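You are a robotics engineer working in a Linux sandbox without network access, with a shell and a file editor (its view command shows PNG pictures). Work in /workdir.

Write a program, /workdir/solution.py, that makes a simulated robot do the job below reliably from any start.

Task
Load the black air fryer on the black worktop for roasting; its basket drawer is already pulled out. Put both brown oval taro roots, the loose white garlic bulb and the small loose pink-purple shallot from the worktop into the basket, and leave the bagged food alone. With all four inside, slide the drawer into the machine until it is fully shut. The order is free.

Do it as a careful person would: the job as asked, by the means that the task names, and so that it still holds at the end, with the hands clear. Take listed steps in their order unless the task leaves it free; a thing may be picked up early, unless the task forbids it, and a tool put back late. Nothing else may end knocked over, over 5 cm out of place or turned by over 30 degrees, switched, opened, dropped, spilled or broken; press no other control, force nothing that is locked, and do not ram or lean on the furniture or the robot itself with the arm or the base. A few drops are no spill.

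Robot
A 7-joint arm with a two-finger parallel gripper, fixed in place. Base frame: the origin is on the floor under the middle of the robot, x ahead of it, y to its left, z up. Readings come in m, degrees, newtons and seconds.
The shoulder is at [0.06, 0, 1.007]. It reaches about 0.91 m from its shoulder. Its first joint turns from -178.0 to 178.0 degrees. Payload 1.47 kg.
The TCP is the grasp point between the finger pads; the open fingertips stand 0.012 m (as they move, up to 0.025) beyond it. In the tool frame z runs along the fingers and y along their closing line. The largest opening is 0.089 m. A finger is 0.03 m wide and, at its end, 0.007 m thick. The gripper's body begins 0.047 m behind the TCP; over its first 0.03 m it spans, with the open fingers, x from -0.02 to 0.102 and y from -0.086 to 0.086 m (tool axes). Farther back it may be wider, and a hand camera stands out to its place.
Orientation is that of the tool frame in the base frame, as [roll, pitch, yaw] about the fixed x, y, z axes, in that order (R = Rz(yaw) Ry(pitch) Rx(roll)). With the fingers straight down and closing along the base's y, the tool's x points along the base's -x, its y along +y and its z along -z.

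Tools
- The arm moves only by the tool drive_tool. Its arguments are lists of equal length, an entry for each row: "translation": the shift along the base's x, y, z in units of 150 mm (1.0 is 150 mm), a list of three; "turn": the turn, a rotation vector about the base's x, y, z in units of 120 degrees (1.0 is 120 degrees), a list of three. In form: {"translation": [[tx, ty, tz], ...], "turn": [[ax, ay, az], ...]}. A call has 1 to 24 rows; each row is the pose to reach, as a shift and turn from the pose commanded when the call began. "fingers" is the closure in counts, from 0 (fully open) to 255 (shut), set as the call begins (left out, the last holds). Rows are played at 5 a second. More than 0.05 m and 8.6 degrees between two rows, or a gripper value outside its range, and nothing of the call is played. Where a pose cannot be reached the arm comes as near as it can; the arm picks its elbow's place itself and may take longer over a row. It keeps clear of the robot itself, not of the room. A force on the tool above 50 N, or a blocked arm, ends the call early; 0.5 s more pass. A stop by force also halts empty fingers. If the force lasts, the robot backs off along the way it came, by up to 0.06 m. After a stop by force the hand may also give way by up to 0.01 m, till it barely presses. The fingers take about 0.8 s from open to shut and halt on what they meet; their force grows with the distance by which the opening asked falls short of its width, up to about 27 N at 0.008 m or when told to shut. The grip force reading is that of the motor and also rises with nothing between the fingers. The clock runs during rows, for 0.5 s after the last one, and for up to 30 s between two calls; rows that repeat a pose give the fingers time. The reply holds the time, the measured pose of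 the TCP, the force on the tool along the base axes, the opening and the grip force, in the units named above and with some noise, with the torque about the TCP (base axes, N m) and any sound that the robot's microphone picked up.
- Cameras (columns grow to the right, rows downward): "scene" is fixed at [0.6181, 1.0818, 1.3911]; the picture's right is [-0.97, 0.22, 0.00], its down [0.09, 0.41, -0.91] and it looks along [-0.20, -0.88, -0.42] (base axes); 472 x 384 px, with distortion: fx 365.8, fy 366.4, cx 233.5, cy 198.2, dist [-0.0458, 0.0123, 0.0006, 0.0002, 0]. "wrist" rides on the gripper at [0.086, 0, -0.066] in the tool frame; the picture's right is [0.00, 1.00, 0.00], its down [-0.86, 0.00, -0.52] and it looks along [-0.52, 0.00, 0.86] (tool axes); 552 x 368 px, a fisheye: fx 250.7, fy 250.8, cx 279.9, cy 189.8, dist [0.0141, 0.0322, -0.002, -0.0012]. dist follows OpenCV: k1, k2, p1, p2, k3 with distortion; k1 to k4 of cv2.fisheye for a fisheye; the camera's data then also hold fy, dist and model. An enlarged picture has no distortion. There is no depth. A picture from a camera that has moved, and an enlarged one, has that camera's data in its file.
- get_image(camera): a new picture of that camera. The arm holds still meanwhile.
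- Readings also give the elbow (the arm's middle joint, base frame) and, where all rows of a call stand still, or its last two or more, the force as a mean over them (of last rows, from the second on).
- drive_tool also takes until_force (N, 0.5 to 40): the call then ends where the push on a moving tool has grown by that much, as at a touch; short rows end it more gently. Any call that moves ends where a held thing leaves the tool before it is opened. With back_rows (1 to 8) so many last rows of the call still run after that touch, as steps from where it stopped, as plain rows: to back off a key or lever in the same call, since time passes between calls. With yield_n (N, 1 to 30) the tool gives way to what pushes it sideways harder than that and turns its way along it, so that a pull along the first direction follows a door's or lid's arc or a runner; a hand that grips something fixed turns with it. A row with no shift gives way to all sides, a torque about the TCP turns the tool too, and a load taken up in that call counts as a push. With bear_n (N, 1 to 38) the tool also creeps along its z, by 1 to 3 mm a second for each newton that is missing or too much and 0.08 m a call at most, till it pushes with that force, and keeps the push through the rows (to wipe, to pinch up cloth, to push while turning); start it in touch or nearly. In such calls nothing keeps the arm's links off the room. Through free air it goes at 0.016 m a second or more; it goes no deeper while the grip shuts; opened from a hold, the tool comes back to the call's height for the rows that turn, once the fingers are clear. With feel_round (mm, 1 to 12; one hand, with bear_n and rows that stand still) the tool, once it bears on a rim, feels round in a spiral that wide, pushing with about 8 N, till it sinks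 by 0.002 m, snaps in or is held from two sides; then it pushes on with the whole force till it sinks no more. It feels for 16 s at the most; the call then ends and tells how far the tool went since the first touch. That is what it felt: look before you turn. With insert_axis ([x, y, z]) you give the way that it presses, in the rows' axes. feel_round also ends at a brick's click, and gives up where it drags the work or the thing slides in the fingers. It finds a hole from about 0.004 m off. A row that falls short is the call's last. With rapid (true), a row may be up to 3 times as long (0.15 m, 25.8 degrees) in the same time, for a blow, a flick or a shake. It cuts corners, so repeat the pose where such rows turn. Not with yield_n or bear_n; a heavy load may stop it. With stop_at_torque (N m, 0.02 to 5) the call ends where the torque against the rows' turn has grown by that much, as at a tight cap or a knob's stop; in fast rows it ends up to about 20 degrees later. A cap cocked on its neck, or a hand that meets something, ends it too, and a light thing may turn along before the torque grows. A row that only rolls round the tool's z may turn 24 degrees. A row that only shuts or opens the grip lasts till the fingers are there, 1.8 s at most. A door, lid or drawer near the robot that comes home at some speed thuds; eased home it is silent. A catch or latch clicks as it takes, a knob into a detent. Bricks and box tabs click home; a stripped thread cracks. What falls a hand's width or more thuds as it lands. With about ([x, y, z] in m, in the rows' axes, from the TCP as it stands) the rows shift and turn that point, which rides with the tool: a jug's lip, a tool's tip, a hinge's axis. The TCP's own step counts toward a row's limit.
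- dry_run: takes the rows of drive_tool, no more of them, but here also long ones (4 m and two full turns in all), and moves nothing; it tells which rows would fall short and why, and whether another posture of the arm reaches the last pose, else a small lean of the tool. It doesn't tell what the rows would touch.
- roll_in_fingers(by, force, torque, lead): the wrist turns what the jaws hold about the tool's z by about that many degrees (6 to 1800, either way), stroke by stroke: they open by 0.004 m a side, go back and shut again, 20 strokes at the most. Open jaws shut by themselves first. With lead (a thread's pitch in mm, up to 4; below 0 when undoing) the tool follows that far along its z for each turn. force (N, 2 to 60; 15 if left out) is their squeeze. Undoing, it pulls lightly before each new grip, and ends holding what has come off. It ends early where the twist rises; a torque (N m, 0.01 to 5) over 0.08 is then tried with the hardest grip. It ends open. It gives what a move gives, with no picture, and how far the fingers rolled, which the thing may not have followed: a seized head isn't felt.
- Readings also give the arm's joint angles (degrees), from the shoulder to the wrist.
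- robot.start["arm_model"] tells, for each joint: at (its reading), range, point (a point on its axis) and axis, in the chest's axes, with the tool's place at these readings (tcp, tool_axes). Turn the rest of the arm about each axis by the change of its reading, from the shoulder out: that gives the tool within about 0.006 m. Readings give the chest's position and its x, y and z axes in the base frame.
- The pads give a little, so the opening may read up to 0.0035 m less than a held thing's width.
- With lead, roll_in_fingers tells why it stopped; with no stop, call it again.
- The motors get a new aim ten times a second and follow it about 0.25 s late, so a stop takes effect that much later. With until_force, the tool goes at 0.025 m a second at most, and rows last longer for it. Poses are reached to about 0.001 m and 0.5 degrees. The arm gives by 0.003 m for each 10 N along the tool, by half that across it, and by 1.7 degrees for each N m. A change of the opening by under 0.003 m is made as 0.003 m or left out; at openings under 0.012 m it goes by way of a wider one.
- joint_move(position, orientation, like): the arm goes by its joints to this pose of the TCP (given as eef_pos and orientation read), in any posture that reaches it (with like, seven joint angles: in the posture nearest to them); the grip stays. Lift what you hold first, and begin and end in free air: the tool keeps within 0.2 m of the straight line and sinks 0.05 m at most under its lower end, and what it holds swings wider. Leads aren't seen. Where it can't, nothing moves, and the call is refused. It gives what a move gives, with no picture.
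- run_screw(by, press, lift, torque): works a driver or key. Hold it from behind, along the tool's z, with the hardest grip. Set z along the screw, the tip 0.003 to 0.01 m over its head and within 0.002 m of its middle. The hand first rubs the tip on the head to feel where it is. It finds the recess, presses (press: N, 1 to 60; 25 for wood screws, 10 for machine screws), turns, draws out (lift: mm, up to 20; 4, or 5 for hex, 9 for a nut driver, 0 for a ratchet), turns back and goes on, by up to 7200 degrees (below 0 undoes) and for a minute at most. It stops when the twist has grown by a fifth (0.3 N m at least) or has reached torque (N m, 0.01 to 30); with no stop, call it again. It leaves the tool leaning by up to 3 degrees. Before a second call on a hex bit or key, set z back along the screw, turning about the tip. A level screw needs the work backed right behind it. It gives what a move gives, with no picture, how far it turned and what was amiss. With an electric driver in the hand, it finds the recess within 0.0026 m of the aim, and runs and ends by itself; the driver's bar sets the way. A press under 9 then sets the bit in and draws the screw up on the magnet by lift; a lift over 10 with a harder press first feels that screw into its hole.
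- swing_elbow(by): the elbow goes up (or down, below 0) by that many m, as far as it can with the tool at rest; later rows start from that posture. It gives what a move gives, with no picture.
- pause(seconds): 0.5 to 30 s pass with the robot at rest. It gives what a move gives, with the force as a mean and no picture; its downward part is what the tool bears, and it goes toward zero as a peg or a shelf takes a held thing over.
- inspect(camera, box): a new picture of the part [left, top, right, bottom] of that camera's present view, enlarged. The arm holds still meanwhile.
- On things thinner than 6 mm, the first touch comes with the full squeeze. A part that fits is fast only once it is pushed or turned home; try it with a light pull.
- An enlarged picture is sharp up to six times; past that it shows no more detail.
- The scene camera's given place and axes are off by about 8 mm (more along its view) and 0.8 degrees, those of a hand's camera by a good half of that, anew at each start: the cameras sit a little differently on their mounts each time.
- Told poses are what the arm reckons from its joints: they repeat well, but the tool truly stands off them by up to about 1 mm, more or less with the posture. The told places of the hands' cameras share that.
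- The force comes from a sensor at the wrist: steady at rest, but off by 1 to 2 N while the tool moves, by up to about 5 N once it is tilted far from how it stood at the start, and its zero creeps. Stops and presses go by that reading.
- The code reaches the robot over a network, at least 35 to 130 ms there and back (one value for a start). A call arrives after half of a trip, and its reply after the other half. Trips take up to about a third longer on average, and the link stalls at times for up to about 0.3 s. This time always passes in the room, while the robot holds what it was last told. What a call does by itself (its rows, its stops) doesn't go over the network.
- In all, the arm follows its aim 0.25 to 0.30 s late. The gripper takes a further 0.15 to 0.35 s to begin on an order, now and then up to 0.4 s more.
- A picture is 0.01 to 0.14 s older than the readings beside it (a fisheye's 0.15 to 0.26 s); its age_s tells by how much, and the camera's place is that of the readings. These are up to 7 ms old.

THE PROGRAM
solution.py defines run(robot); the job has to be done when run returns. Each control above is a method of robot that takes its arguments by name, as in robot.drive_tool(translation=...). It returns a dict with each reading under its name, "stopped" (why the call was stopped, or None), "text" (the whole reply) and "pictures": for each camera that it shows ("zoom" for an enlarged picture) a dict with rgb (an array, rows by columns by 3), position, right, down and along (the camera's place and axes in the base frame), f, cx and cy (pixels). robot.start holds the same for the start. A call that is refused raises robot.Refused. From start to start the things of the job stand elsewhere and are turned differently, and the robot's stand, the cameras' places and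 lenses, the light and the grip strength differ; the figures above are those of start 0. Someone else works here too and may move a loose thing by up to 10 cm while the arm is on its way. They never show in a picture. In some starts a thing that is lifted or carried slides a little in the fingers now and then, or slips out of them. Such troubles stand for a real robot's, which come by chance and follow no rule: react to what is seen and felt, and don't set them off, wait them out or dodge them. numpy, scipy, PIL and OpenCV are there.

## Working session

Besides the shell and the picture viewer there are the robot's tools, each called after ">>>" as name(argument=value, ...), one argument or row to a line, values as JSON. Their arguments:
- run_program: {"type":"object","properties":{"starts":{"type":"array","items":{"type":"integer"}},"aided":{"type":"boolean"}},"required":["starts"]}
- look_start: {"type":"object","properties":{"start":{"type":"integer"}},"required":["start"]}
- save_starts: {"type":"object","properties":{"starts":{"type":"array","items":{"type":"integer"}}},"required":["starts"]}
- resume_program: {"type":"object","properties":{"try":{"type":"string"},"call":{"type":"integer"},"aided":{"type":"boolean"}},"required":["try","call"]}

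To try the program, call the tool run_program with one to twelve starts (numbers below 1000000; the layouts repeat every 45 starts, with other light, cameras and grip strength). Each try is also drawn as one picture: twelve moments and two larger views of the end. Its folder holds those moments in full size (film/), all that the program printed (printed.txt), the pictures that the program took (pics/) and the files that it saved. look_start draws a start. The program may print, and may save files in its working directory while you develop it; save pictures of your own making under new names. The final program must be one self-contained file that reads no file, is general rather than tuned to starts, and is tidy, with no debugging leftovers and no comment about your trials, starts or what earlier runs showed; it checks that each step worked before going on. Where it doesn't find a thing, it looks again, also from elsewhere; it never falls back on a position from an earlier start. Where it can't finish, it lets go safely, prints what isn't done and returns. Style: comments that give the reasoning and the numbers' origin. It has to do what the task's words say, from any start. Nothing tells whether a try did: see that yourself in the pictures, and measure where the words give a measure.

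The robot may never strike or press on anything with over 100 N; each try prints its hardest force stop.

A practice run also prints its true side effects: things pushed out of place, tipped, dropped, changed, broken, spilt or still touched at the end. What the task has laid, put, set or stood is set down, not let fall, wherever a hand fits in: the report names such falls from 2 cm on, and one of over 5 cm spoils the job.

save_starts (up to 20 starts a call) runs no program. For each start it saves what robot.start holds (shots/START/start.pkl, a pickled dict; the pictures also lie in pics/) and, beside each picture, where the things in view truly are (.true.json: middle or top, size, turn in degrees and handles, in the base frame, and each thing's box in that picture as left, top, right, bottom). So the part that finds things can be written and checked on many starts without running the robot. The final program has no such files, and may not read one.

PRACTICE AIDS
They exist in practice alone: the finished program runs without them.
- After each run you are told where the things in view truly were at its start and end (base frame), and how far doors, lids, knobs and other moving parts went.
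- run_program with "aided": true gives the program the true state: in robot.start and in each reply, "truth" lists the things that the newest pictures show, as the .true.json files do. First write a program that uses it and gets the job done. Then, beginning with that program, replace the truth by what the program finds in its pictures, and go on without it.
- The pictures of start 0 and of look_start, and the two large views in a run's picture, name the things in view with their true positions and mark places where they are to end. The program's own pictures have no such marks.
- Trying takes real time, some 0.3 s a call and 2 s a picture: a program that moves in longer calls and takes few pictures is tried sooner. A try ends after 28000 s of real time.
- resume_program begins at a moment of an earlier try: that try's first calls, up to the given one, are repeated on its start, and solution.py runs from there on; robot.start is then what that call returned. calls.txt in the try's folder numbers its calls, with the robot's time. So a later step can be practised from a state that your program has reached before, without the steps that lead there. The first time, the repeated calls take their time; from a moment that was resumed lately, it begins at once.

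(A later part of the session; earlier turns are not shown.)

View /workdir/v/a.png

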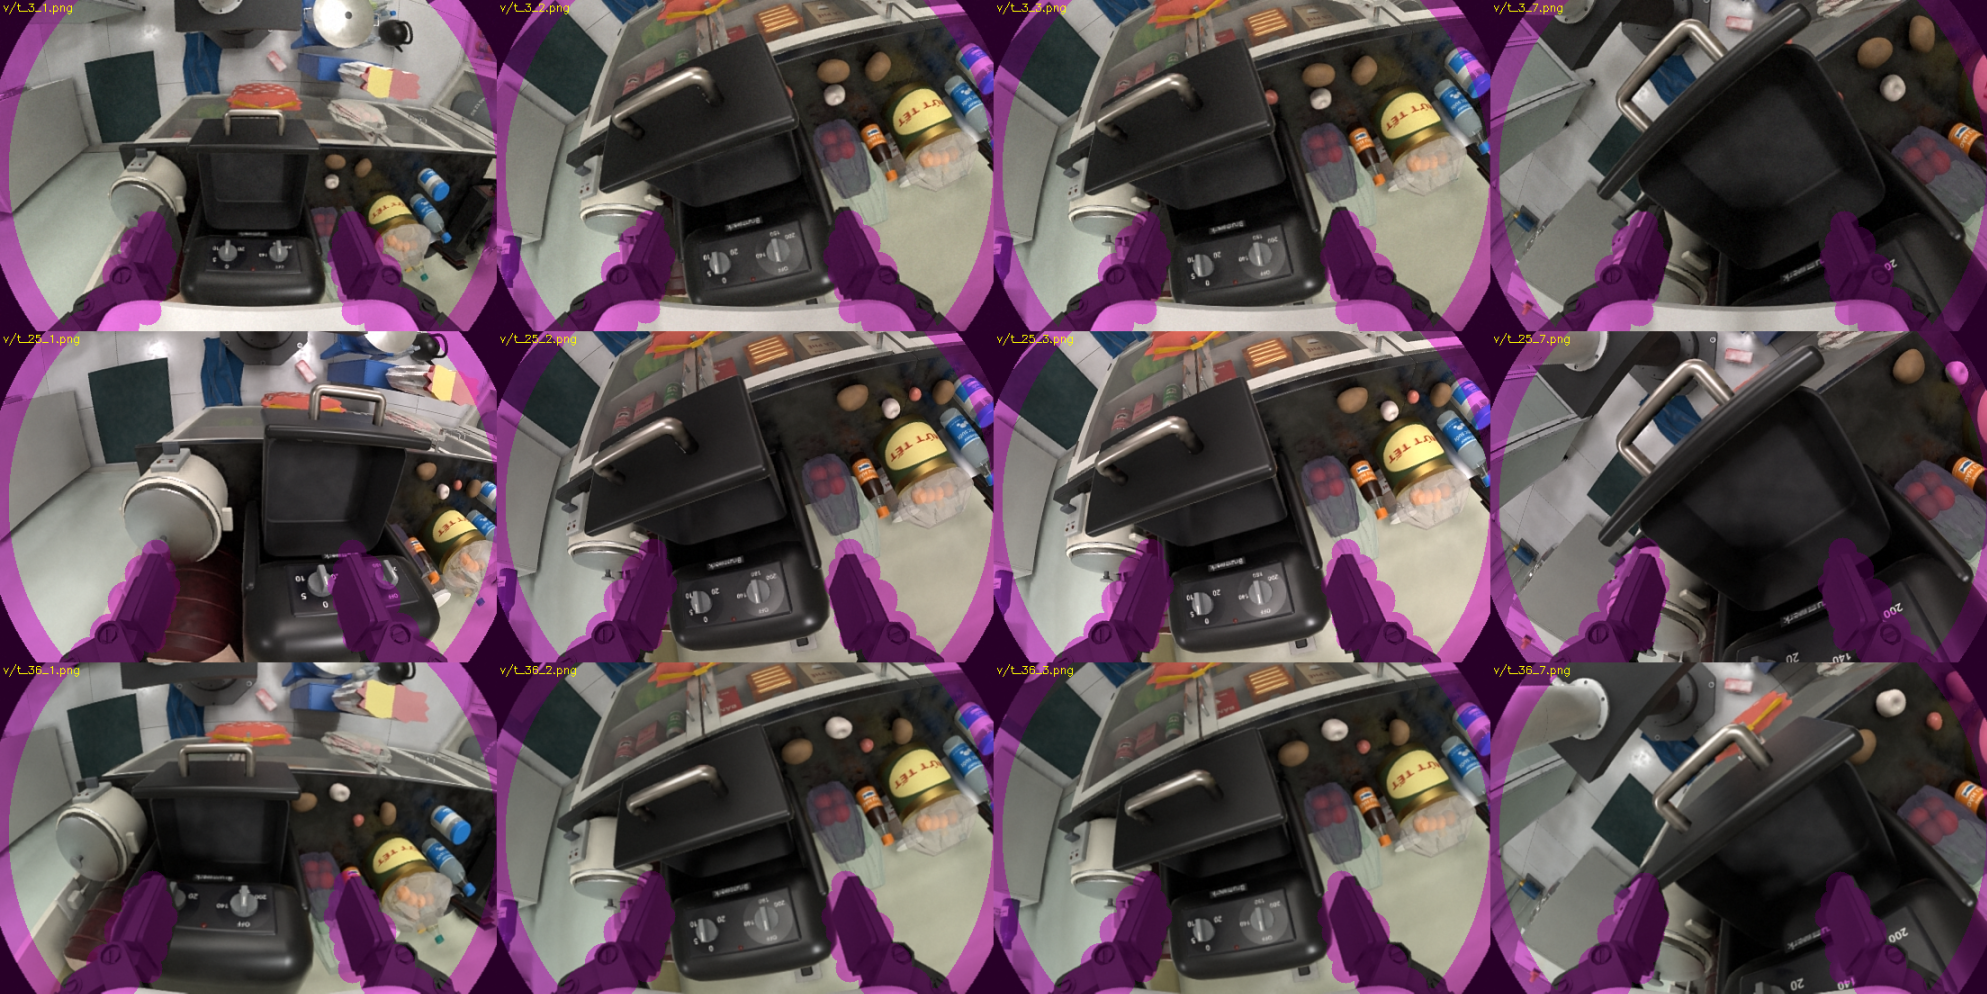

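```bash
cd /workdir && ls dev runs | head -100 && cat dev/p1_model.py
```

```text
dev:
cal3.npy
cal3.py
common.py
data.py
explib.py
fk.py
mounts008.pkl
old_sift.py
ov.py
p1_model.py
p2_plan.py
p3_see.py
p4_find.py
p5_things.py
p6_hand.py
sol.py
survey.py
tcal.py
tcal2.py
tcal3.py
tcal4.py
tcoarse.py
tcol.py
tcov.py
tmap.py
tmarks.py
tplan.py
tviews.py
viz.py

runs:
002_start1
005_start3
006_start36
007_start40
008_start0
008_start1
008_start15
008_start16
008_start2
008_start22
008_start23
008_start26
008_start32
008_start36
008_start41
008_start8
009_start22
009_start23
009_start25
009_start29
009_start3
009_start36
009_start43
009_start9
"""Load the air fryer with two taro roots, a garlic bulb and a shallot, then shut its drawer.

1. Find the fryer in the start pictures, then measure it from close by with the wrist camera.
2. Draw the drawer out to its end if it stands short of it: the hand needs the whole opening.
3. Thing by thing: look, choose a grasp that clears the clutter, carry, set down in the basket.
4. Count the things in the basket, push the drawer home and see that it stays there.

Lengths are in m and angles in radians unless a name or a call says degrees. A hand pose is
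[x, y, z, lean_x, lean_y, spin] in the base frame: the TCP, the way and the angle by which the
wrist leans from upright, and the bearing of the wrist camera round the tool's axis.
"""
import functools
import itertools
from dataclasses import dataclass, field, replace

import cv2
import numpy as np
from scipy import ndimage, optimize
from scipy.spatial.transform import Rotation

DEG = np.pi / 180

# ---------------------------------------------------------------------------------------------
# Sizes, measured in calibrated pictures. They are given in the fryer's frame: the origin is on
# the floor under the handle's bar when the drawer is shut, "in" runs the way the drawer shuts,
# "left" along the worktop to the loose things, z up. Where that frame lies is seen at run time.
# ---------------------------------------------------------------------------------------------
WORKTOP_Z = 0.82
WORKTOP_EDGE = -0.064
TRAVEL = 0.2
HANDLE_Z, HANDLE_RADIUS, HANDLE_HALF = 0.955, 0.008, 0.055
PANEL_FRONT, PANEL_BACK, PANEL_HALF, PANEL_Z = 0.047, 0.065, 0.133, (0.835, 1.005)
BASKET_MIDDLE, BASKET_INSIDE, BASKET_OUTSIDE = 0.19, 0.113, 0.123
BASKET_FLOOR, BASKET_RIM = 0.848, 0.958
DIAL_FACE, DIAL_LEFT, DIAL_Z, DIAL_RADIUS = 0.038, 0.052, 1.103, 0.019

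# Boxes are (low corner, high corner).
FRYER_BOXES = [
    ((0.049, -0.150, 1.035), (0.352, 0.150, 1.200)),    # housing
    ((0.068, 0.135, 0.820), (0.352, 0.163, 1.070)),     # side walls
    ((0.068, -0.163, 0.820), (0.352, -0.135, 1.070)),
    ((0.022, 0.032, 1.082), (0.050, 0.072, 1.124)),     # dials, which must not be touched
    ((0.022, -0.072, 1.082), (0.050, -0.032, 1.124)),
]
DRAWER_BOXES = [                                        # when shut; the basket is added to these
    ((PANEL_FRONT, -PANEL_HALF, PANEL_Z[0]), (PANEL_BACK, PANEL_HALF, PANEL_Z[1])),
    ((-HANDLE_RADIUS, -HANDLE_HALF - HANDLE_RADIUS, HANDLE_Z - HANDLE_RADIUS),
     (PANEL_FRONT, HANDLE_HALF + HANDLE_RADIUS, HANDLE_Z + HANDLE_RADIUS)),
]
# The kitchen's standing clutter, which the hand keeps out of. It is placed by the worktop's
# edge and not by the fryer's turn, because the fryer may stand askew.
ROOM_BOXES = [
    ((0.270, 0.160, 0.82), (0.450, 0.900, 1.10)),       # bags and jars along the wall
    ((0.190, 0.610, 0.82), (0.310, 0.730, 1.12)),       # utensil pot
    ((-0.085, -0.410, 0.82), (0.160, -0.185, 1.03)),    # rice cooker
    ((-0.050, 0.020, 1.44), (0.040, 0.235, 1.90)),      # market bag, hanging overhead
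    ((0.060, -0.400, 1.48), (0.450, 0.900, 1.90)),      # wall shelf
]
ROOM_OVALS = [                                          # middle (2), half axes (2), foot, top
    (0.192, 0.239, 0.052, 0.062, 0.82, 1.01),           # bag of chillies
    (0.223, 0.351, 0.027, 0.027, 0.82, 1.00),           # sauce bottle
    (0.182, 0.480, 0.085, 0.085, 0.82, 0.97),           # tin
    (0.183, 0.480, 0.084, 0.097, 0.97, 1.07),           # bag of crackers on the tin
    (0.032, 0.630, 0.036, 0.036, 0.82, 0.93),           # salt jar
    (0.142, 0.640, 0.031, 0.031, 0.82, 1.04),           # water bottle
]

# Half length, half width and half height of each kind, and how many the job asks for.
HALF_SIZE = {"taro root": (0.032, 0.023, 0.021),
             "garlic bulb": (0.023, 0.023, 0.017),
             "shallot": (0.016, 0.014, 0.013)}
WANTED = {"taro root": 2, "garlic bulb": 1, "shallot": 1}

FULL_GAP = 0.089
PAD_HALF_WIDTH, PAD_THICKNESS = 0.016, 0.007


class Unfinished(Exception):
    """The job cannot go on; the message says why."""


def unit(v):
    return v / np.linalg.norm(v, axis=-1, keepdims=True)


def dot(a, b):
    return np.sum(a * b, axis=-1, keepdims=True)


def wrap(angle, period=2 * np.pi):
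    return (angle + period / 2) % period - period / 2


def grid(*axes):
    return np.array(list(itertools.product(*axes)), float)


@dataclass
class Frame:
    """An upright frame on the floor."""
    x: float
    y: float
    yaw: float

    def axes(self):
        c, s = np.cos(self.yaw), np.sin(self.yaw)
        return np.array([[c, -s, 0], [s, c, 0], [0, 0, 1]])

    def to_base(self, points):
        return np.asarray(points, float) @ self.axes().T + (self.x, self.y, 0)

    def from_base(self, points):
        return (np.asarray(points, float) - (self.x, self.y, 0)) @ self.axes()


@dataclass(eq=False)
class Thing:
    kind: str
    centre: np.ndarray
    heading: float = 0.0        # bearing of its long axis

    @property
    def half(self):
        return np.array(HALF_SIZE[self.kind])

    def axes(self):
        return Frame(0, 0, self.heading).axes()


# ---------------------------------------------------------------------------------------------
# The robot's shape
# ---------------------------------------------------------------------------------------------
def tool_axes(poses):
    """Rotation matrices (columns: the tool's x, y, z) of one pose or many."""
    poses = np.asarray(poses, float)
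    flat = poses.reshape(-1, 6)
    zero = np.zeros(len(flat))
    lean = Rotation.from_rotvec(np.c_[-flat[:, 4], flat[:, 3], zero])
    spin = Rotation.from_rotvec(np.c_[zero, zero, flat[:, 5]])
    return ((lean * spin).as_matrix() * (1, -1, -1)).reshape(poses.shape[:-1] + (3, 3))


def linkage(gap):
    """Angle of the fingers' 55 mm links from the tool's axis, and the fingertips' tool z."""
    angle = np.arcsin((0.0355 - (FULL_GAP - gap) / 2) / 0.055)
    return angle, 0.055 * np.cos(angle) - 0.030


def rod(start, end, radius, count):
    """Balls (x, y, z, radius) along a line."""
    return np.c_[np.linspace(start, end, count), np.full(count, radius)]


def finger_balls(gap):
    """Both fingers as balls in the tool frame, after enlarged pictures of the hand."""
    angle, tip = linkage(gap)
    y = gap / 2
    knuckle = (0, 0.035 + 0.052 * np.sin(angle + 0.41), -0.091 + 0.052 * np.cos(angle + 0.41))
    parts = [rod((0, y + 0.012, tip - 0.045), knuckle, 0.008, 4), rod(knuckle, (0, 0.047, -0.085), 0.008, 3)]
    for x in (-0.0125, 0, 0.0125):
        parts.append(rod((x, y + 0.0035, tip - 0.0035), (x, y + 0.0035, tip - 0.036), 0.0036, 4))
    for x in (-0.007, 0.007):
        parts.append(rod((x, y + 0.009, tip - 0.012), (x, y + 0.012, tip - 0.046), 0.006, 3))
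    one = np.vstack(parts)
    return np.vstack([one, one * (1, -1, 1, 1)])


def body_balls():
    """The rest of the hand: its tapering body, the box on its back, the camera and the flange."""
    parts = [rod((sx * 0.012, y, -0.059), (sx * 0.026, y, -0.140), 0.012, 6)
             for sx in (-1, 1) for y in (-0.038, -0.019, 0, 0.019, 0.038)]
    parts += [rod((-0.052, y, -0.085), (-0.052, y, -0.113), 0.005, 3) for y in (-0.012, 0.012)]
    parts += [rod((0.091, -0.007, -0.080), (0.091, 0.007, -0.080), 0.018, 2),
              rod((0.040, 0, -0.116), (0.075, 0, -0.091), 0.009, 4),
              rod((0, -0.043, -0.162), (0, 0.043, -0.162), 0.010, 2),
              rod((0, 0, -0.160), (0, 0, -0.265), 0.040, 5)]
    return np.vstack(parts)


BODY_BALLS = body_balls()


def hand_balls(poses, gap, load=None):
    """Base-frame centres of the balls of hand and load at each pose, and their radii."""
    balls = np.vstack([BODY_BALLS, finger_balls(gap)] + ([] if load is None else [load]))
    return poses[..., None, :3] + balls[:, :3] @ np.swapaxes(tool_axes(poses), -1, -2), balls[:, 3]


class ArmModel:
    """The arm with its elbow up, which is the posture its controller settles in."""

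    def __init__(self, start):
        model = start["arm_model"]
        joints = np.array(model["point"])
        self.shoulder = np.array(start["chest position"]) + joints[1] @ np.array(start["chest axes"])
        self.upper = np.linalg.norm(joints[3] - joints[1])
        self.fore = np.linalg.norm(joints[5] - joints[3])
        self.fore_bend = np.arccos(unit(joints[5] - joints[3]) @ model["axis"][4])
        hand, z = np.array(model["tcp"]) - joints[5], np.array(model["tool_axes"][2])
        self.hand_length = hand @ z
        self.hand_offset = np.linalg.norm(hand - self.hand_length * z)

    def posture(self, poses):
        """The wrist's place, the forearm's direction, joints 6 and 7 and the reach to spare."""
        axes = tool_axes(poses)
        x, y, z = axes[..., 0], axes[..., 1], axes[..., 2]
        flange = poses[..., :3] - self.hand_length * z
        forearm = unit(flange - self.shoulder)
        for _ in range(4):      # the wrist's offset and the forearm's direction depend on each other
            outward = unit(forearm - dot(forearm, z) * z)
            wrist = flange - self.hand_offset * outward
            span = np.linalg.norm(wrist - self.shoulder, axis=-1, keepdims=True)
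            along = (wrist - self.shoulder) / span
            up = unit((0, 0, 1) - along[..., 2:] * along)
            cosine = (self.fore ** 2 + span ** 2 - self.upper ** 2) / (2 * self.fore * span)
            dip = np.arccos(np.clip(cosine, -1, 1)) + self.fore_bend
            forearm = np.cos(dip) * along - np.sin(dip) * up
        joint6 = np.arccos(dot(forearm, z))[..., 0]
        joint7 = -np.arctan2(dot(outward, y), dot(outward, x))[..., 0]
        return wrist, forearm, joint6, joint7, self.upper + self.fore - span[..., 0]

    def bearing(self, poses):
        return np.arctan2(poses[..., 1] - self.shoulder[1], poses[..., 0] - self.shoulder[0])

    def unwound(self, poses, joint7=None):
        """The same poses with the spin counted as joint 7 counts it, so that no way between
        two of them runs over that joint's stop."""
        poses = np.array(poses, float)
        near = self.bearing(poses) - (self.posture(poses)[3] if joint7 is None else joint7)
        poses[..., 5] = near + wrap(poses[..., 5] - near)
        return poses

    def pose(self, frame, local):
        """Base-frame poses of poses given in a frame."""
        local = np.asarray(local, float)
        lean = local[..., 3:5] @ frame.axes()[:2, :2].T
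        return self.unwound(np.concatenate([frame.to_base(local[..., :3]), lean, local[..., 5:] + frame.yaw], -1))
```

```bash
cd /workdir && cat dev/p2_plan.py dev/p3_see.py
```

```text
# ---------------------------------------------------------------------------------------------
# Clearance and planning
# ---------------------------------------------------------------------------------------------
AMPLE = 0.016           # more room than this is no gain: sight and arm together err by about 3 mm
LEAST_ROOM = 0.002
TIP_ROOM = 0.003        # under the fingertips, which the arm places to 1 mm
CARRY_Z = 1.015         # a load hangs up to 0.04 under the TCP and has to clear the basket's rim


def beyond(*excess):
    """Signed distance to a prism, from how far a point lies outside it along each direction."""
    outside = np.sqrt(sum(np.maximum(e, 0) ** 2 for e in excess))
    return outside + np.minimum(functools.reduce(np.maximum, excess), 0)


def box_distance(coords, low, high):
    return beyond(*(np.maximum(a - c, c - b) for c, a, b in zip(coords, low, high)))


def oval_distance(offsets, half_axes):
    """Signed distance to an ellipse or ellipsoid, measured along the ray from its middle."""
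    scaled = np.sqrt(sum((c / h) ** 2 for c, h in zip(offsets, half_axes))) + 1e-6
    return np.sqrt(sum(c ** 2 for c in offsets)) * (1 - 1 / scaled)


def split(points):
    """x, y and z as arrays of their own, in single precision: the distances take a third the time."""
    return [np.ascontiguousarray(points[..., k], np.float32) for k in range(3)]


@dataclass
class World:
    arm: ArmModel
    fryer: Frame
    room: Frame
    opening: float
    things: list = field(default_factory=list)

    def in_basket(self, point):
        a, left, z = self.fryer.from_base(point)
        return bool(max(abs(a - BASKET_MIDDLE + self.opening), abs(left)) < BASKET_INSIDE and z > BASKET_FLOOR)

    def distance(self, points, skip=None, drawer=True):
        """From points to the nearest obstacle, leaving out the worktop and the basket's floor."""
        a, left, z = split(self.room.from_base(points))
        found = [box_distance((a, left, z), *box) for box in ROOM_BOXES]
        found += [beyond(oval_distance((a - at_a, left - at_left), half_axes), np.maximum(foot - z, z - top))
                  for at_a, at_left, *half_axes, foot, top in ROOM_OVALS]
        a, left, z = split(self.fryer.from_base(points))
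        found += [box_distance((a, left, z), *box) for box in FRYER_BOXES]
        if drawer:
            a = a + np.float32(self.opening)
            found += [box_distance((a, left, z), *box) for box in DRAWER_BOXES]
            # The basket's wall is a ring round a square whose corners have a 20 mm radius.
            middle, corner = (BASKET_INSIDE + BASKET_OUTSIDE) / 2, 0.02
            ring = beyond(np.abs(a - BASKET_MIDDLE) - middle + corner, np.abs(left) - middle + corner) - corner
            found.append(beyond(np.abs(ring) - (BASKET_OUTSIDE - middle), z - BASKET_RIM))
        for thing in self.things:
            if thing is not skip:
                # Brushing what already lies in the basket does no harm, so it needs less room.
                allowance = 0.008 if self.in_basket(thing.centre) else 0.0
                offsets = split((points - thing.centre) @ thing.axes())
                found.append(oval_distance(offsets, HALF_SIZE[thing.kind]) + allowance)
        return functools.reduce(np.minimum, found)

    def sight(self, eyes, target):
        """The room round the lines of sight to a place, leaving out their last eighth."""
        return replace(self, things=[]).distance(np.linspace(eyes, target, 32)[:-4]).min(0)

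    def clearance(self, poses, gap, load=None, skip=None, drawer=True):
        """The least room round hand, load and forearm at each pose; below zero also where the
        arm is too near a limit of its own."""
        shape, poses = poses.shape[:-1], poses.reshape(-1, 6)
        hand, radii = hand_balls(poses, gap, load)
        wrist, forearm, joint6, joint7, spare = self.arm.posture(poses)
        links = wrist[:, None] - np.linspace(0, 0.3, 7)[:, None] * forearm[:, None]
        points, radii = np.hstack([hand, links]), np.r_[radii, np.full(7, 0.06)]
        room = (self.distance(points, skip, drawer) - radii).min(1)
        # Only fingers and load may come down to the worktop. The robot's own column is 0.11 thick.
        body = hand[:, :len(BODY_BALLS)]
        above = (body[..., 2] - BODY_BALLS[:, 3]).min(1) - WORKTOP_Z
        column = np.linalg.norm(body[..., :2] - self.arm.shoulder[:2], axis=-1).min(1) - 0.11
        # Keep off the stretched and the folded elbow, the straight wrist and joint 7's stop (175).
        limits = np.min([spare - 0.012, 0.48 - spare, joint6 - 20 * DEG, 165 * DEG - np.abs(joint7)], axis=0)
        return np.min([room, above, column, np.where(limits < 0, limits, 1)], axis=0).reshape(shape)


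def between(poses, step, turn):
    """Poses along straight legs through the given ones, without the first."""
    out = []
    for a, b in zip(poses[:-1], poses[1:]):
        change = b - a
        count = max(np.linalg.norm(change[:3]) / step, (np.hypot(*change[3:5]) + abs(change[5])) / turn, 1)
        out.append(np.linspace(a, b, int(np.ceil(count)) + 1)[1:])
    return np.vstack(out)


def shifted(poses, by):
    out = np.array(poses, float)
    out[..., :3] += by
    return out


def leans(degrees, ways):
    """Upright, and each of these leans in so many directions."""
    bearings = np.arange(ways) * 2 * np.pi / ways
    return np.vstack([[0, 0]] + [d * DEG * np.c_[np.cos(bearings), np.sin(bearings)] for d in degrees])


def crossed(*tables):
    """Every row of each table beside every row of the others."""
    tables = [np.reshape(table, (len(table), -1)) for table in tables]
    index = np.indices([len(table) for table in tables]).reshape(len(tables), -1)
    return np.hstack([table[i] for table, i in zip(tables, index)])


def extent(half, axes, directions):
    """How far an ellipsoid reaches from its centre along directions."""
    return np.linalg.norm(np.einsum("...ij,...i->...j", axes, directions) * half, axis=-1)


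def tip_drop(axes, gap):
    """How far the lowest corner of a fingertip lies under the TCP."""
    return (-linkage(gap)[1] * axes[..., 2, 2] + PAD_HALF_WIDTH * np.abs(axes[..., 2, 0])
            + (gap / 2 + PAD_THICKNESS) * np.abs(axes[..., 2, 1]))


def search(choices, build, room_at, spread):
    """The choice with the best room less cost: first from a table, then from round its best.

    build(choices) gives the end poses, the poses from which a straight way leads there, and
    the costs, in metres of room that they are worth. room_at(poses, choices) gives the room.
    Returns the choice, its room and its score.
    """
    rng = np.random.default_rng(0)
    found = [(choices[0], -1.0, -np.inf)]
    for scale in (1.0, 0.6, 0.3, 0.0):
        ends, starts, costs = build(choices)
        order = np.argsort(costs)
        for batch in np.array_split(order, max(len(order) // 300, 1)):
            if AMPLE - costs[batch[0]] <= found[0][2]:
                break
            room = room_at(ends[batch], choices[batch])
            top = np.argsort(costs[batch] - np.minimum(room, AMPLE))[:16]
            batch = batch[top]
            way = np.linspace(ends[batch], starts[batch], 9)[1:]
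            room = np.minimum(room[top], room_at(way, choices[batch]).min(0))
            found += zip(choices[batch], room, np.minimum(room, AMPLE) - costs[batch])
            found = sorted(found, key=lambda entry: -entry[2])[:6]
        seeds = np.repeat([entry[0] for entry in found], 50, axis=0)
        choices = seeds + scale * np.array(spread) * rng.standard_normal(seeds.shape)
    return found[0]


@dataclass
class Grasp:
    thing: Thing
    pose: np.ndarray
    hover: np.ndarray
    width: float
    open_gap: float
    room: float
    score: float

    def held(self):
        """The thing's centre and axes in the tool frame."""
        axes = tool_axes(self.pose)
        return (self.thing.centre - self.pose[:3]) @ axes, axes.T @ self.thing.axes()

    def load(self):
        """The held thing as balls in the tool frame."""
        centre, axes = self.held()
        length, width, _ = self.thing.half
        return rod(centre - (length - width) * axes[:, 0], centre + (length - width) * axes[:, 0], width, 3)


def plan_grasp(world, thing):
    """The best way to take a thing, coming in along the fingers.

    A choice is the lean (2), the spin, and how far the pads stand aside of the thing's middle.
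    """
    def widths(choices):
        axes = tool_axes(np.c_[np.zeros((len(choices), 3)), choices[:, :3]])
        width = 2 * extent(thing.half, thing.axes(), axes[..., 1])
        # About 10 mm a side for the fingers to pass, in steps so that choices share a hand shape.
        return axes, width, np.minimum(np.ceil((width + 0.018) / 0.004) * 0.004, FULL_GAP)

    def build(choices):
        axes, width, open_gap = widths(choices)
        aside = np.clip(choices[:, 3], -0.008, 0.008)
        middle = thing.centre + aside[:, None] * axes[..., 0]
        # Go as deep as the worktop allows, up to 18 mm of pad beyond the thing's middle.
        drop = np.maximum(tip_drop(axes, width), tip_drop(axes, open_gap))
        tip = linkage(width)[1]
        bite = np.minimum(tip + (WORKTOP_Z + TIP_ROOM + drop - middle[:, 2]) / axes[:, 2, 2], 0.018)
        poses = world.arm.unwound(np.c_[middle - (tip - bite)[:, None] * axes[..., 2], choices[:, :3]])
        # Flat pads touch an ellipsoid at its outermost points, which must lie well on the pads.
        normal = axes[..., 1] @ thing.axes()
        touch = (normal * thing.half ** 2 / (width[:, None] / 2)) @ thing.axes().T
        off_side = np.abs(dot(touch, axes[..., 0]))[:, 0] + np.abs(aside)
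        off_tip = bite - np.abs(dot(touch, axes[..., 2]))[:, 0]
        costs = (0.004 * np.hypot(choices[:, 0], choices[:, 1]) / (30 * DEG)
                 + 0.5 * np.maximum(width - 2 * thing.half[1], 0)
                 + 0.3 * off_side + 2 * np.maximum(off_side - 0.010, 0)
                 + 1.0 * np.maximum(0.008 - off_tip, 0) + 5 * np.maximum(0.004 - off_tip, 0)
                 + 0.001 * np.abs(poses[:, 5] - world.fryer.yaw - 110 * DEG))
        return poses, shifted(poses, -0.07 * axes[..., 2]), costs

    def room_at(poses, choices):
        gaps = widths(choices)[2]
        room = np.empty(poses.shape[:-1])
        for gap in np.unique(gaps):
            room[..., gaps == gap] = world.clearance(poses[..., gaps == gap, :], gap, skip=thing)
        return room

    table = crossed(leans(range(8, 65, 8), 12), thing.heading + np.arange(24) * 15 * DEG, (-0.007, 0, 0.007))
    choice, room, score = search(table, build, room_at, (5 * DEG, 5 * DEG, 7 * DEG, 0.004))
    poses, hovers, _ = build(choice[None])
    _, width, open_gap = widths(choice[None])
    return Grasp(thing, poses[0], hovers[0], width[0], open_gap[0], room, score)


@dataclass
class Placing:
    thing: Thing            # as it will lie
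    pose: np.ndarray
    over: np.ndarray
    open_gap: float
    room: float


def plan_placing(world, grasp):
    """A free spot on the basket's floor and a straight way down to it for the held thing.

    A choice is the lean (2), the spin, the spot (2) and the slope of the way down (2).
    """
    open_gap = grasp.width + 0.012
    centre, held_axes = grasp.held()
    half, load = grasp.thing.half, grasp.load()
    # The taro roots go to the sides and the small things behind them, so that all four fit.
    usual = (-0.03, 0.06) if grasp.thing.kind == "taro root" else (0.025, 0.03)

    def build(choices):
        axes = tool_axes(np.c_[np.zeros((len(choices), 3)), choices[:, :3]])
        offset = axes @ centre
        resting = BASKET_FLOOR + extent(half, axes @ held_axes, np.array([0, 0, 1.0])) - offset[:, 2]
        height = np.maximum(resting, BASKET_FLOOR + TIP_ROOM + tip_drop(axes, open_gap))
        poses = np.c_[choices[:, 3:5] - offset[:, :2], height, choices[:, :3]]
        overs = shifted(poses, (CARRY_Z - height)[:, None] * np.c_[choices[:, 5:7], np.ones(len(choices))])
        poses, overs = world.arm.pose(world.fryer, poses), world.arm.pose(world.fryer, overs)
        costs = (0.15 * np.hypot(choices[:, 3] - usual[0], np.abs(choices[:, 4]) - usual[1])
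                 + 0.5 * (height + offset[:, 2] - BASKET_FLOOR - half[2])
                 + 0.002 * np.hypot(choices[:, 0], choices[:, 1]) / (24 * DEG)
                 + 0.002 * np.hypot(choices[:, 5], choices[:, 6])
                 + 0.001 * np.abs(poses[:, 5] - grasp.pose[5]))
        return poses, overs, costs

    def room_at(poses, _):
        return world.clearance(poses, open_gap, load, skip=grasp.thing)

    spots = crossed((-0.05, -0.025, 0, 0.025), np.linspace(-0.06, 0.06, 5))
    table = crossed(leans((10, 20), 8), np.r_[50:151:20, -50:-151:-20] * DEG, spots)
    table = np.c_[table, 0.7 * table[:, :2]]
    choice, room, _ = search(table, build, room_at, (4 * DEG, 4 * DEG, 8 * DEG, 0.008, 0.008, 0.06, 0.06))
    poses, overs, _ = build(choice[None])
    length_axis = tool_axes(poses[0]) @ held_axes[:, 0]
    thing = Thing(grasp.thing.kind, world.fryer.to_base((*choice[3:5], BASKET_FLOOR + half[2])),
                  np.arctan2(length_axis[1], length_axis[0]))
    return Placing(thing, poses[0], overs[0], open_gap, room)


def plan_route(world, start, goal, gap, load=None, skip=None):
    """A way between two poses in the open, with up to three corners; and its room.

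    Short ways are preferred, and with a load those that stay over the worktop or the basket,
    from where it can be fetched again should it slip.
    """
    def raised(pose, by_a, z):
        out = shifted(pose, by_a * world.fryer.axes()[:, 0])
        out[2] = max(out[2], z)
        return out

    ends = [[None] + [raised(pose, a, z) for a in (0, -0.04, -0.1) for z in (0, CARRY_Z, 1.09) if a or z > pose[2]]
            for pose in (start, goal)]
    middles = [None] + [np.r_[world.fryer.to_base(place), turn[3:]]
                        for place in ((-0.01, 0.28, CARRY_Z), (-0.04, 0.30, 1.07), (-0.18, 0.15, 1.10))
                        for turn in (goal, (start + goal) / 2, start)]
    routes = [[start] + [pose for pose in corners if pose is not None] + [goal]
              for corners in itertools.product(ends[0], middles, ends[1])]

    def leg_cost(a, b):
        length = np.linalg.norm(b[:3] - a[:3])
        along, left, _ = world.fryer.from_base(np.linspace(a[:3], b[:3], 8)).T
        exposed = np.clip((WORKTOP_EDGE + 0.06 - along) / 0.06, 0, 2) * (np.abs(left) > BASKET_INSIDE)
        return 0.0002 + length * (0.01 + (0 if load is None else 0.03 * exposed.mean()))

    legs = {}

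    def leg_room(a, b):
        key = a.tobytes() + b.tobytes()
        if key not in legs:
            legs[key] = world.clearance(between([a, b], 0.012, 6 * DEG), gap, load, skip).min()
        return legs[key]

    # No way can have more room than its ends have.
    wanted = min(0.025, world.clearance(np.array([start, goal]), gap, load, skip).min())
    best = (None, -1.0, -np.inf)
    for cost, index in sorted((sum(map(leg_cost, r[:-1], r[1:])), i) for i, r in enumerate(routes)):
        if wanted - cost <= best[2]:
            break
        room = min(map(leg_room, routes[index][:-1], routes[index][1:]))
        if min(room, wanted) - cost > best[2]:
            best = (routes[index][1:], room, min(room, wanted) - cost)
    return best[:2]


CAMERA_PLACE = np.array([0.086, 0, -0.066])
BEST_SIGHT = np.array([-0.34, 0, 0.94])     # above the picture's middle, clear of the fingers


def plan_view(world, target, spin, distance):
    """A pose from which the wrist camera sees a place, near the given spin if there is room."""
    table = crossed(leans((10, 20, 30, 40), 12), np.arange(-45, 46, 15) * DEG)
    axes = tool_axes(np.c_[np.zeros((len(table), 3)), table + (0, 0, spin)])
    eyes = target - distance * axes @ BEST_SIGHT
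    poses = world.arm.unwound(np.c_[eyes - axes @ CAMERA_PLACE, table + (0, 0, spin)])
    score = (np.minimum(world.clearance(poses, FULL_GAP), 0.04) + np.minimum(world.sight(eyes, target), 0.02)
             - 0.02 * np.hypot(table[:, 0], table[:, 1]) - 0.015 * np.abs(table[:, 2]))
    return poses[np.argmax(score)]


# ---------------------------------------------------------------------------------------------
# Pictures
# ---------------------------------------------------------------------------------------------
class View:
    """A picture with its camera. hand holds the balls (base frame) of the hand in front of it."""

    def __init__(self, picture, hand=np.zeros((0, 4)), mount=np.zeros(6)):
        self.picture, self.rgb, self.hand = picture, picture["rgb"], hand
        self.focal = np.array([picture["f"], picture.get("fy", picture["f"])])
        self.middle = np.array([picture["cx"], picture["cy"]])
        self.fisheye = picture.get("model") == "fisheye"
        self.dist = np.array(picture["dist"], float)
        self.remount(mount)

    def remount(self, mount):
        """Correct the told place by the mount's error: a shift and a turn in the camera's axes."""
        told = np.c_[self.picture["right"], self.picture["down"], self.picture["along"]]
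        self.position = self.picture["position"] + told @ mount[:3]
        self.axes = told @ Rotation.from_rotvec(mount[3:]).as_matrix()

    def project(self, points):
        """Pixels of base-frame points."""
        x, y, z = np.moveaxis((points - self.position) @ self.axes, -1, 0)
        across = np.hypot(x, y) + 1e-9
        angle = np.arctan2(across, z)
        if self.fisheye:
            radius, terms = angle, self.dist
        else:       # the tangential terms move a pixel by less than the mount's error does
            radius, terms = np.tan(np.minimum(angle, 1.0)), self.dist[[0, 1, 4]]
        scale = radius * np.polyval(np.r_[terms[::-1], 1], radius ** 2) / across
        return np.stack([x * scale, y * scale], -1) * self.focal + self.middle

    def rays(self, pixels):
        """Base-frame directions of the wrist camera's pixels."""
        flat = (np.asarray(pixels, float) - self.middle) / self.focal
        radius = np.linalg.norm(flat, axis=-1, keepdims=True) + 1e-9
        angle = radius
        for _ in range(6):
            angle = radius / np.polyval(np.r_[self.dist[::-1], 1], angle ** 2)
        return np.concatenate([flat / radius * np.sin(angle), np.cos(angle)], -1) @ self.axes.T

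    def on_level(self, pixels, z):
        rays = self.rays(pixels)
        return self.position + rays * (z - self.position[2]) / np.minimum(rays[..., 2:], -1e-3)

    def sample(self, image, points):
        """An image's values where points show, and 0 outside the picture."""
        pixels = self.project(points).astype(np.float32)
        rows = pixels.reshape(len(pixels), -1, 2)
        return cv2.remap(image, rows, None, cv2.INTER_LINEAR).reshape(pixels.shape[:-1] + image.shape[2:])

    def pixels(self):
        return np.dstack(np.indices(self.rgb.shape[:2])[::-1])

    def open_view(self):
        """1 where the picture shows the room, 0 on the hand and the fisheye's black corners."""
        mask = np.float32(np.linalg.norm((self.pixels - self.middle) / self.focal, axis=-1) < 1.08)
        for *centre, radius in self.hand:
            offset = centre - self.position
            if offset @ self.axes[:, 2] > 0.02:
                size = self.focal[0] * (radius + 0.004) / np.linalg.norm(offset)
                cv2.circle(mask, np.int32(self.project(np.array(centre))), int(size), 0, -1)
        return mask

    def tone(self):
        """From -1 on black things to 1 on the light ones, whatever the exposure; 0 where hidden."""
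        grey = np.log(self.rgb.max(2).astype(np.float32) + 12)
        dark, light = np.percentile(grey[self.open_view > 0], (12, 80))
        return np.float32(np.clip(4 * (grey - dark) / (light - dark) - 2, -1, 1) * self.open_view)
```

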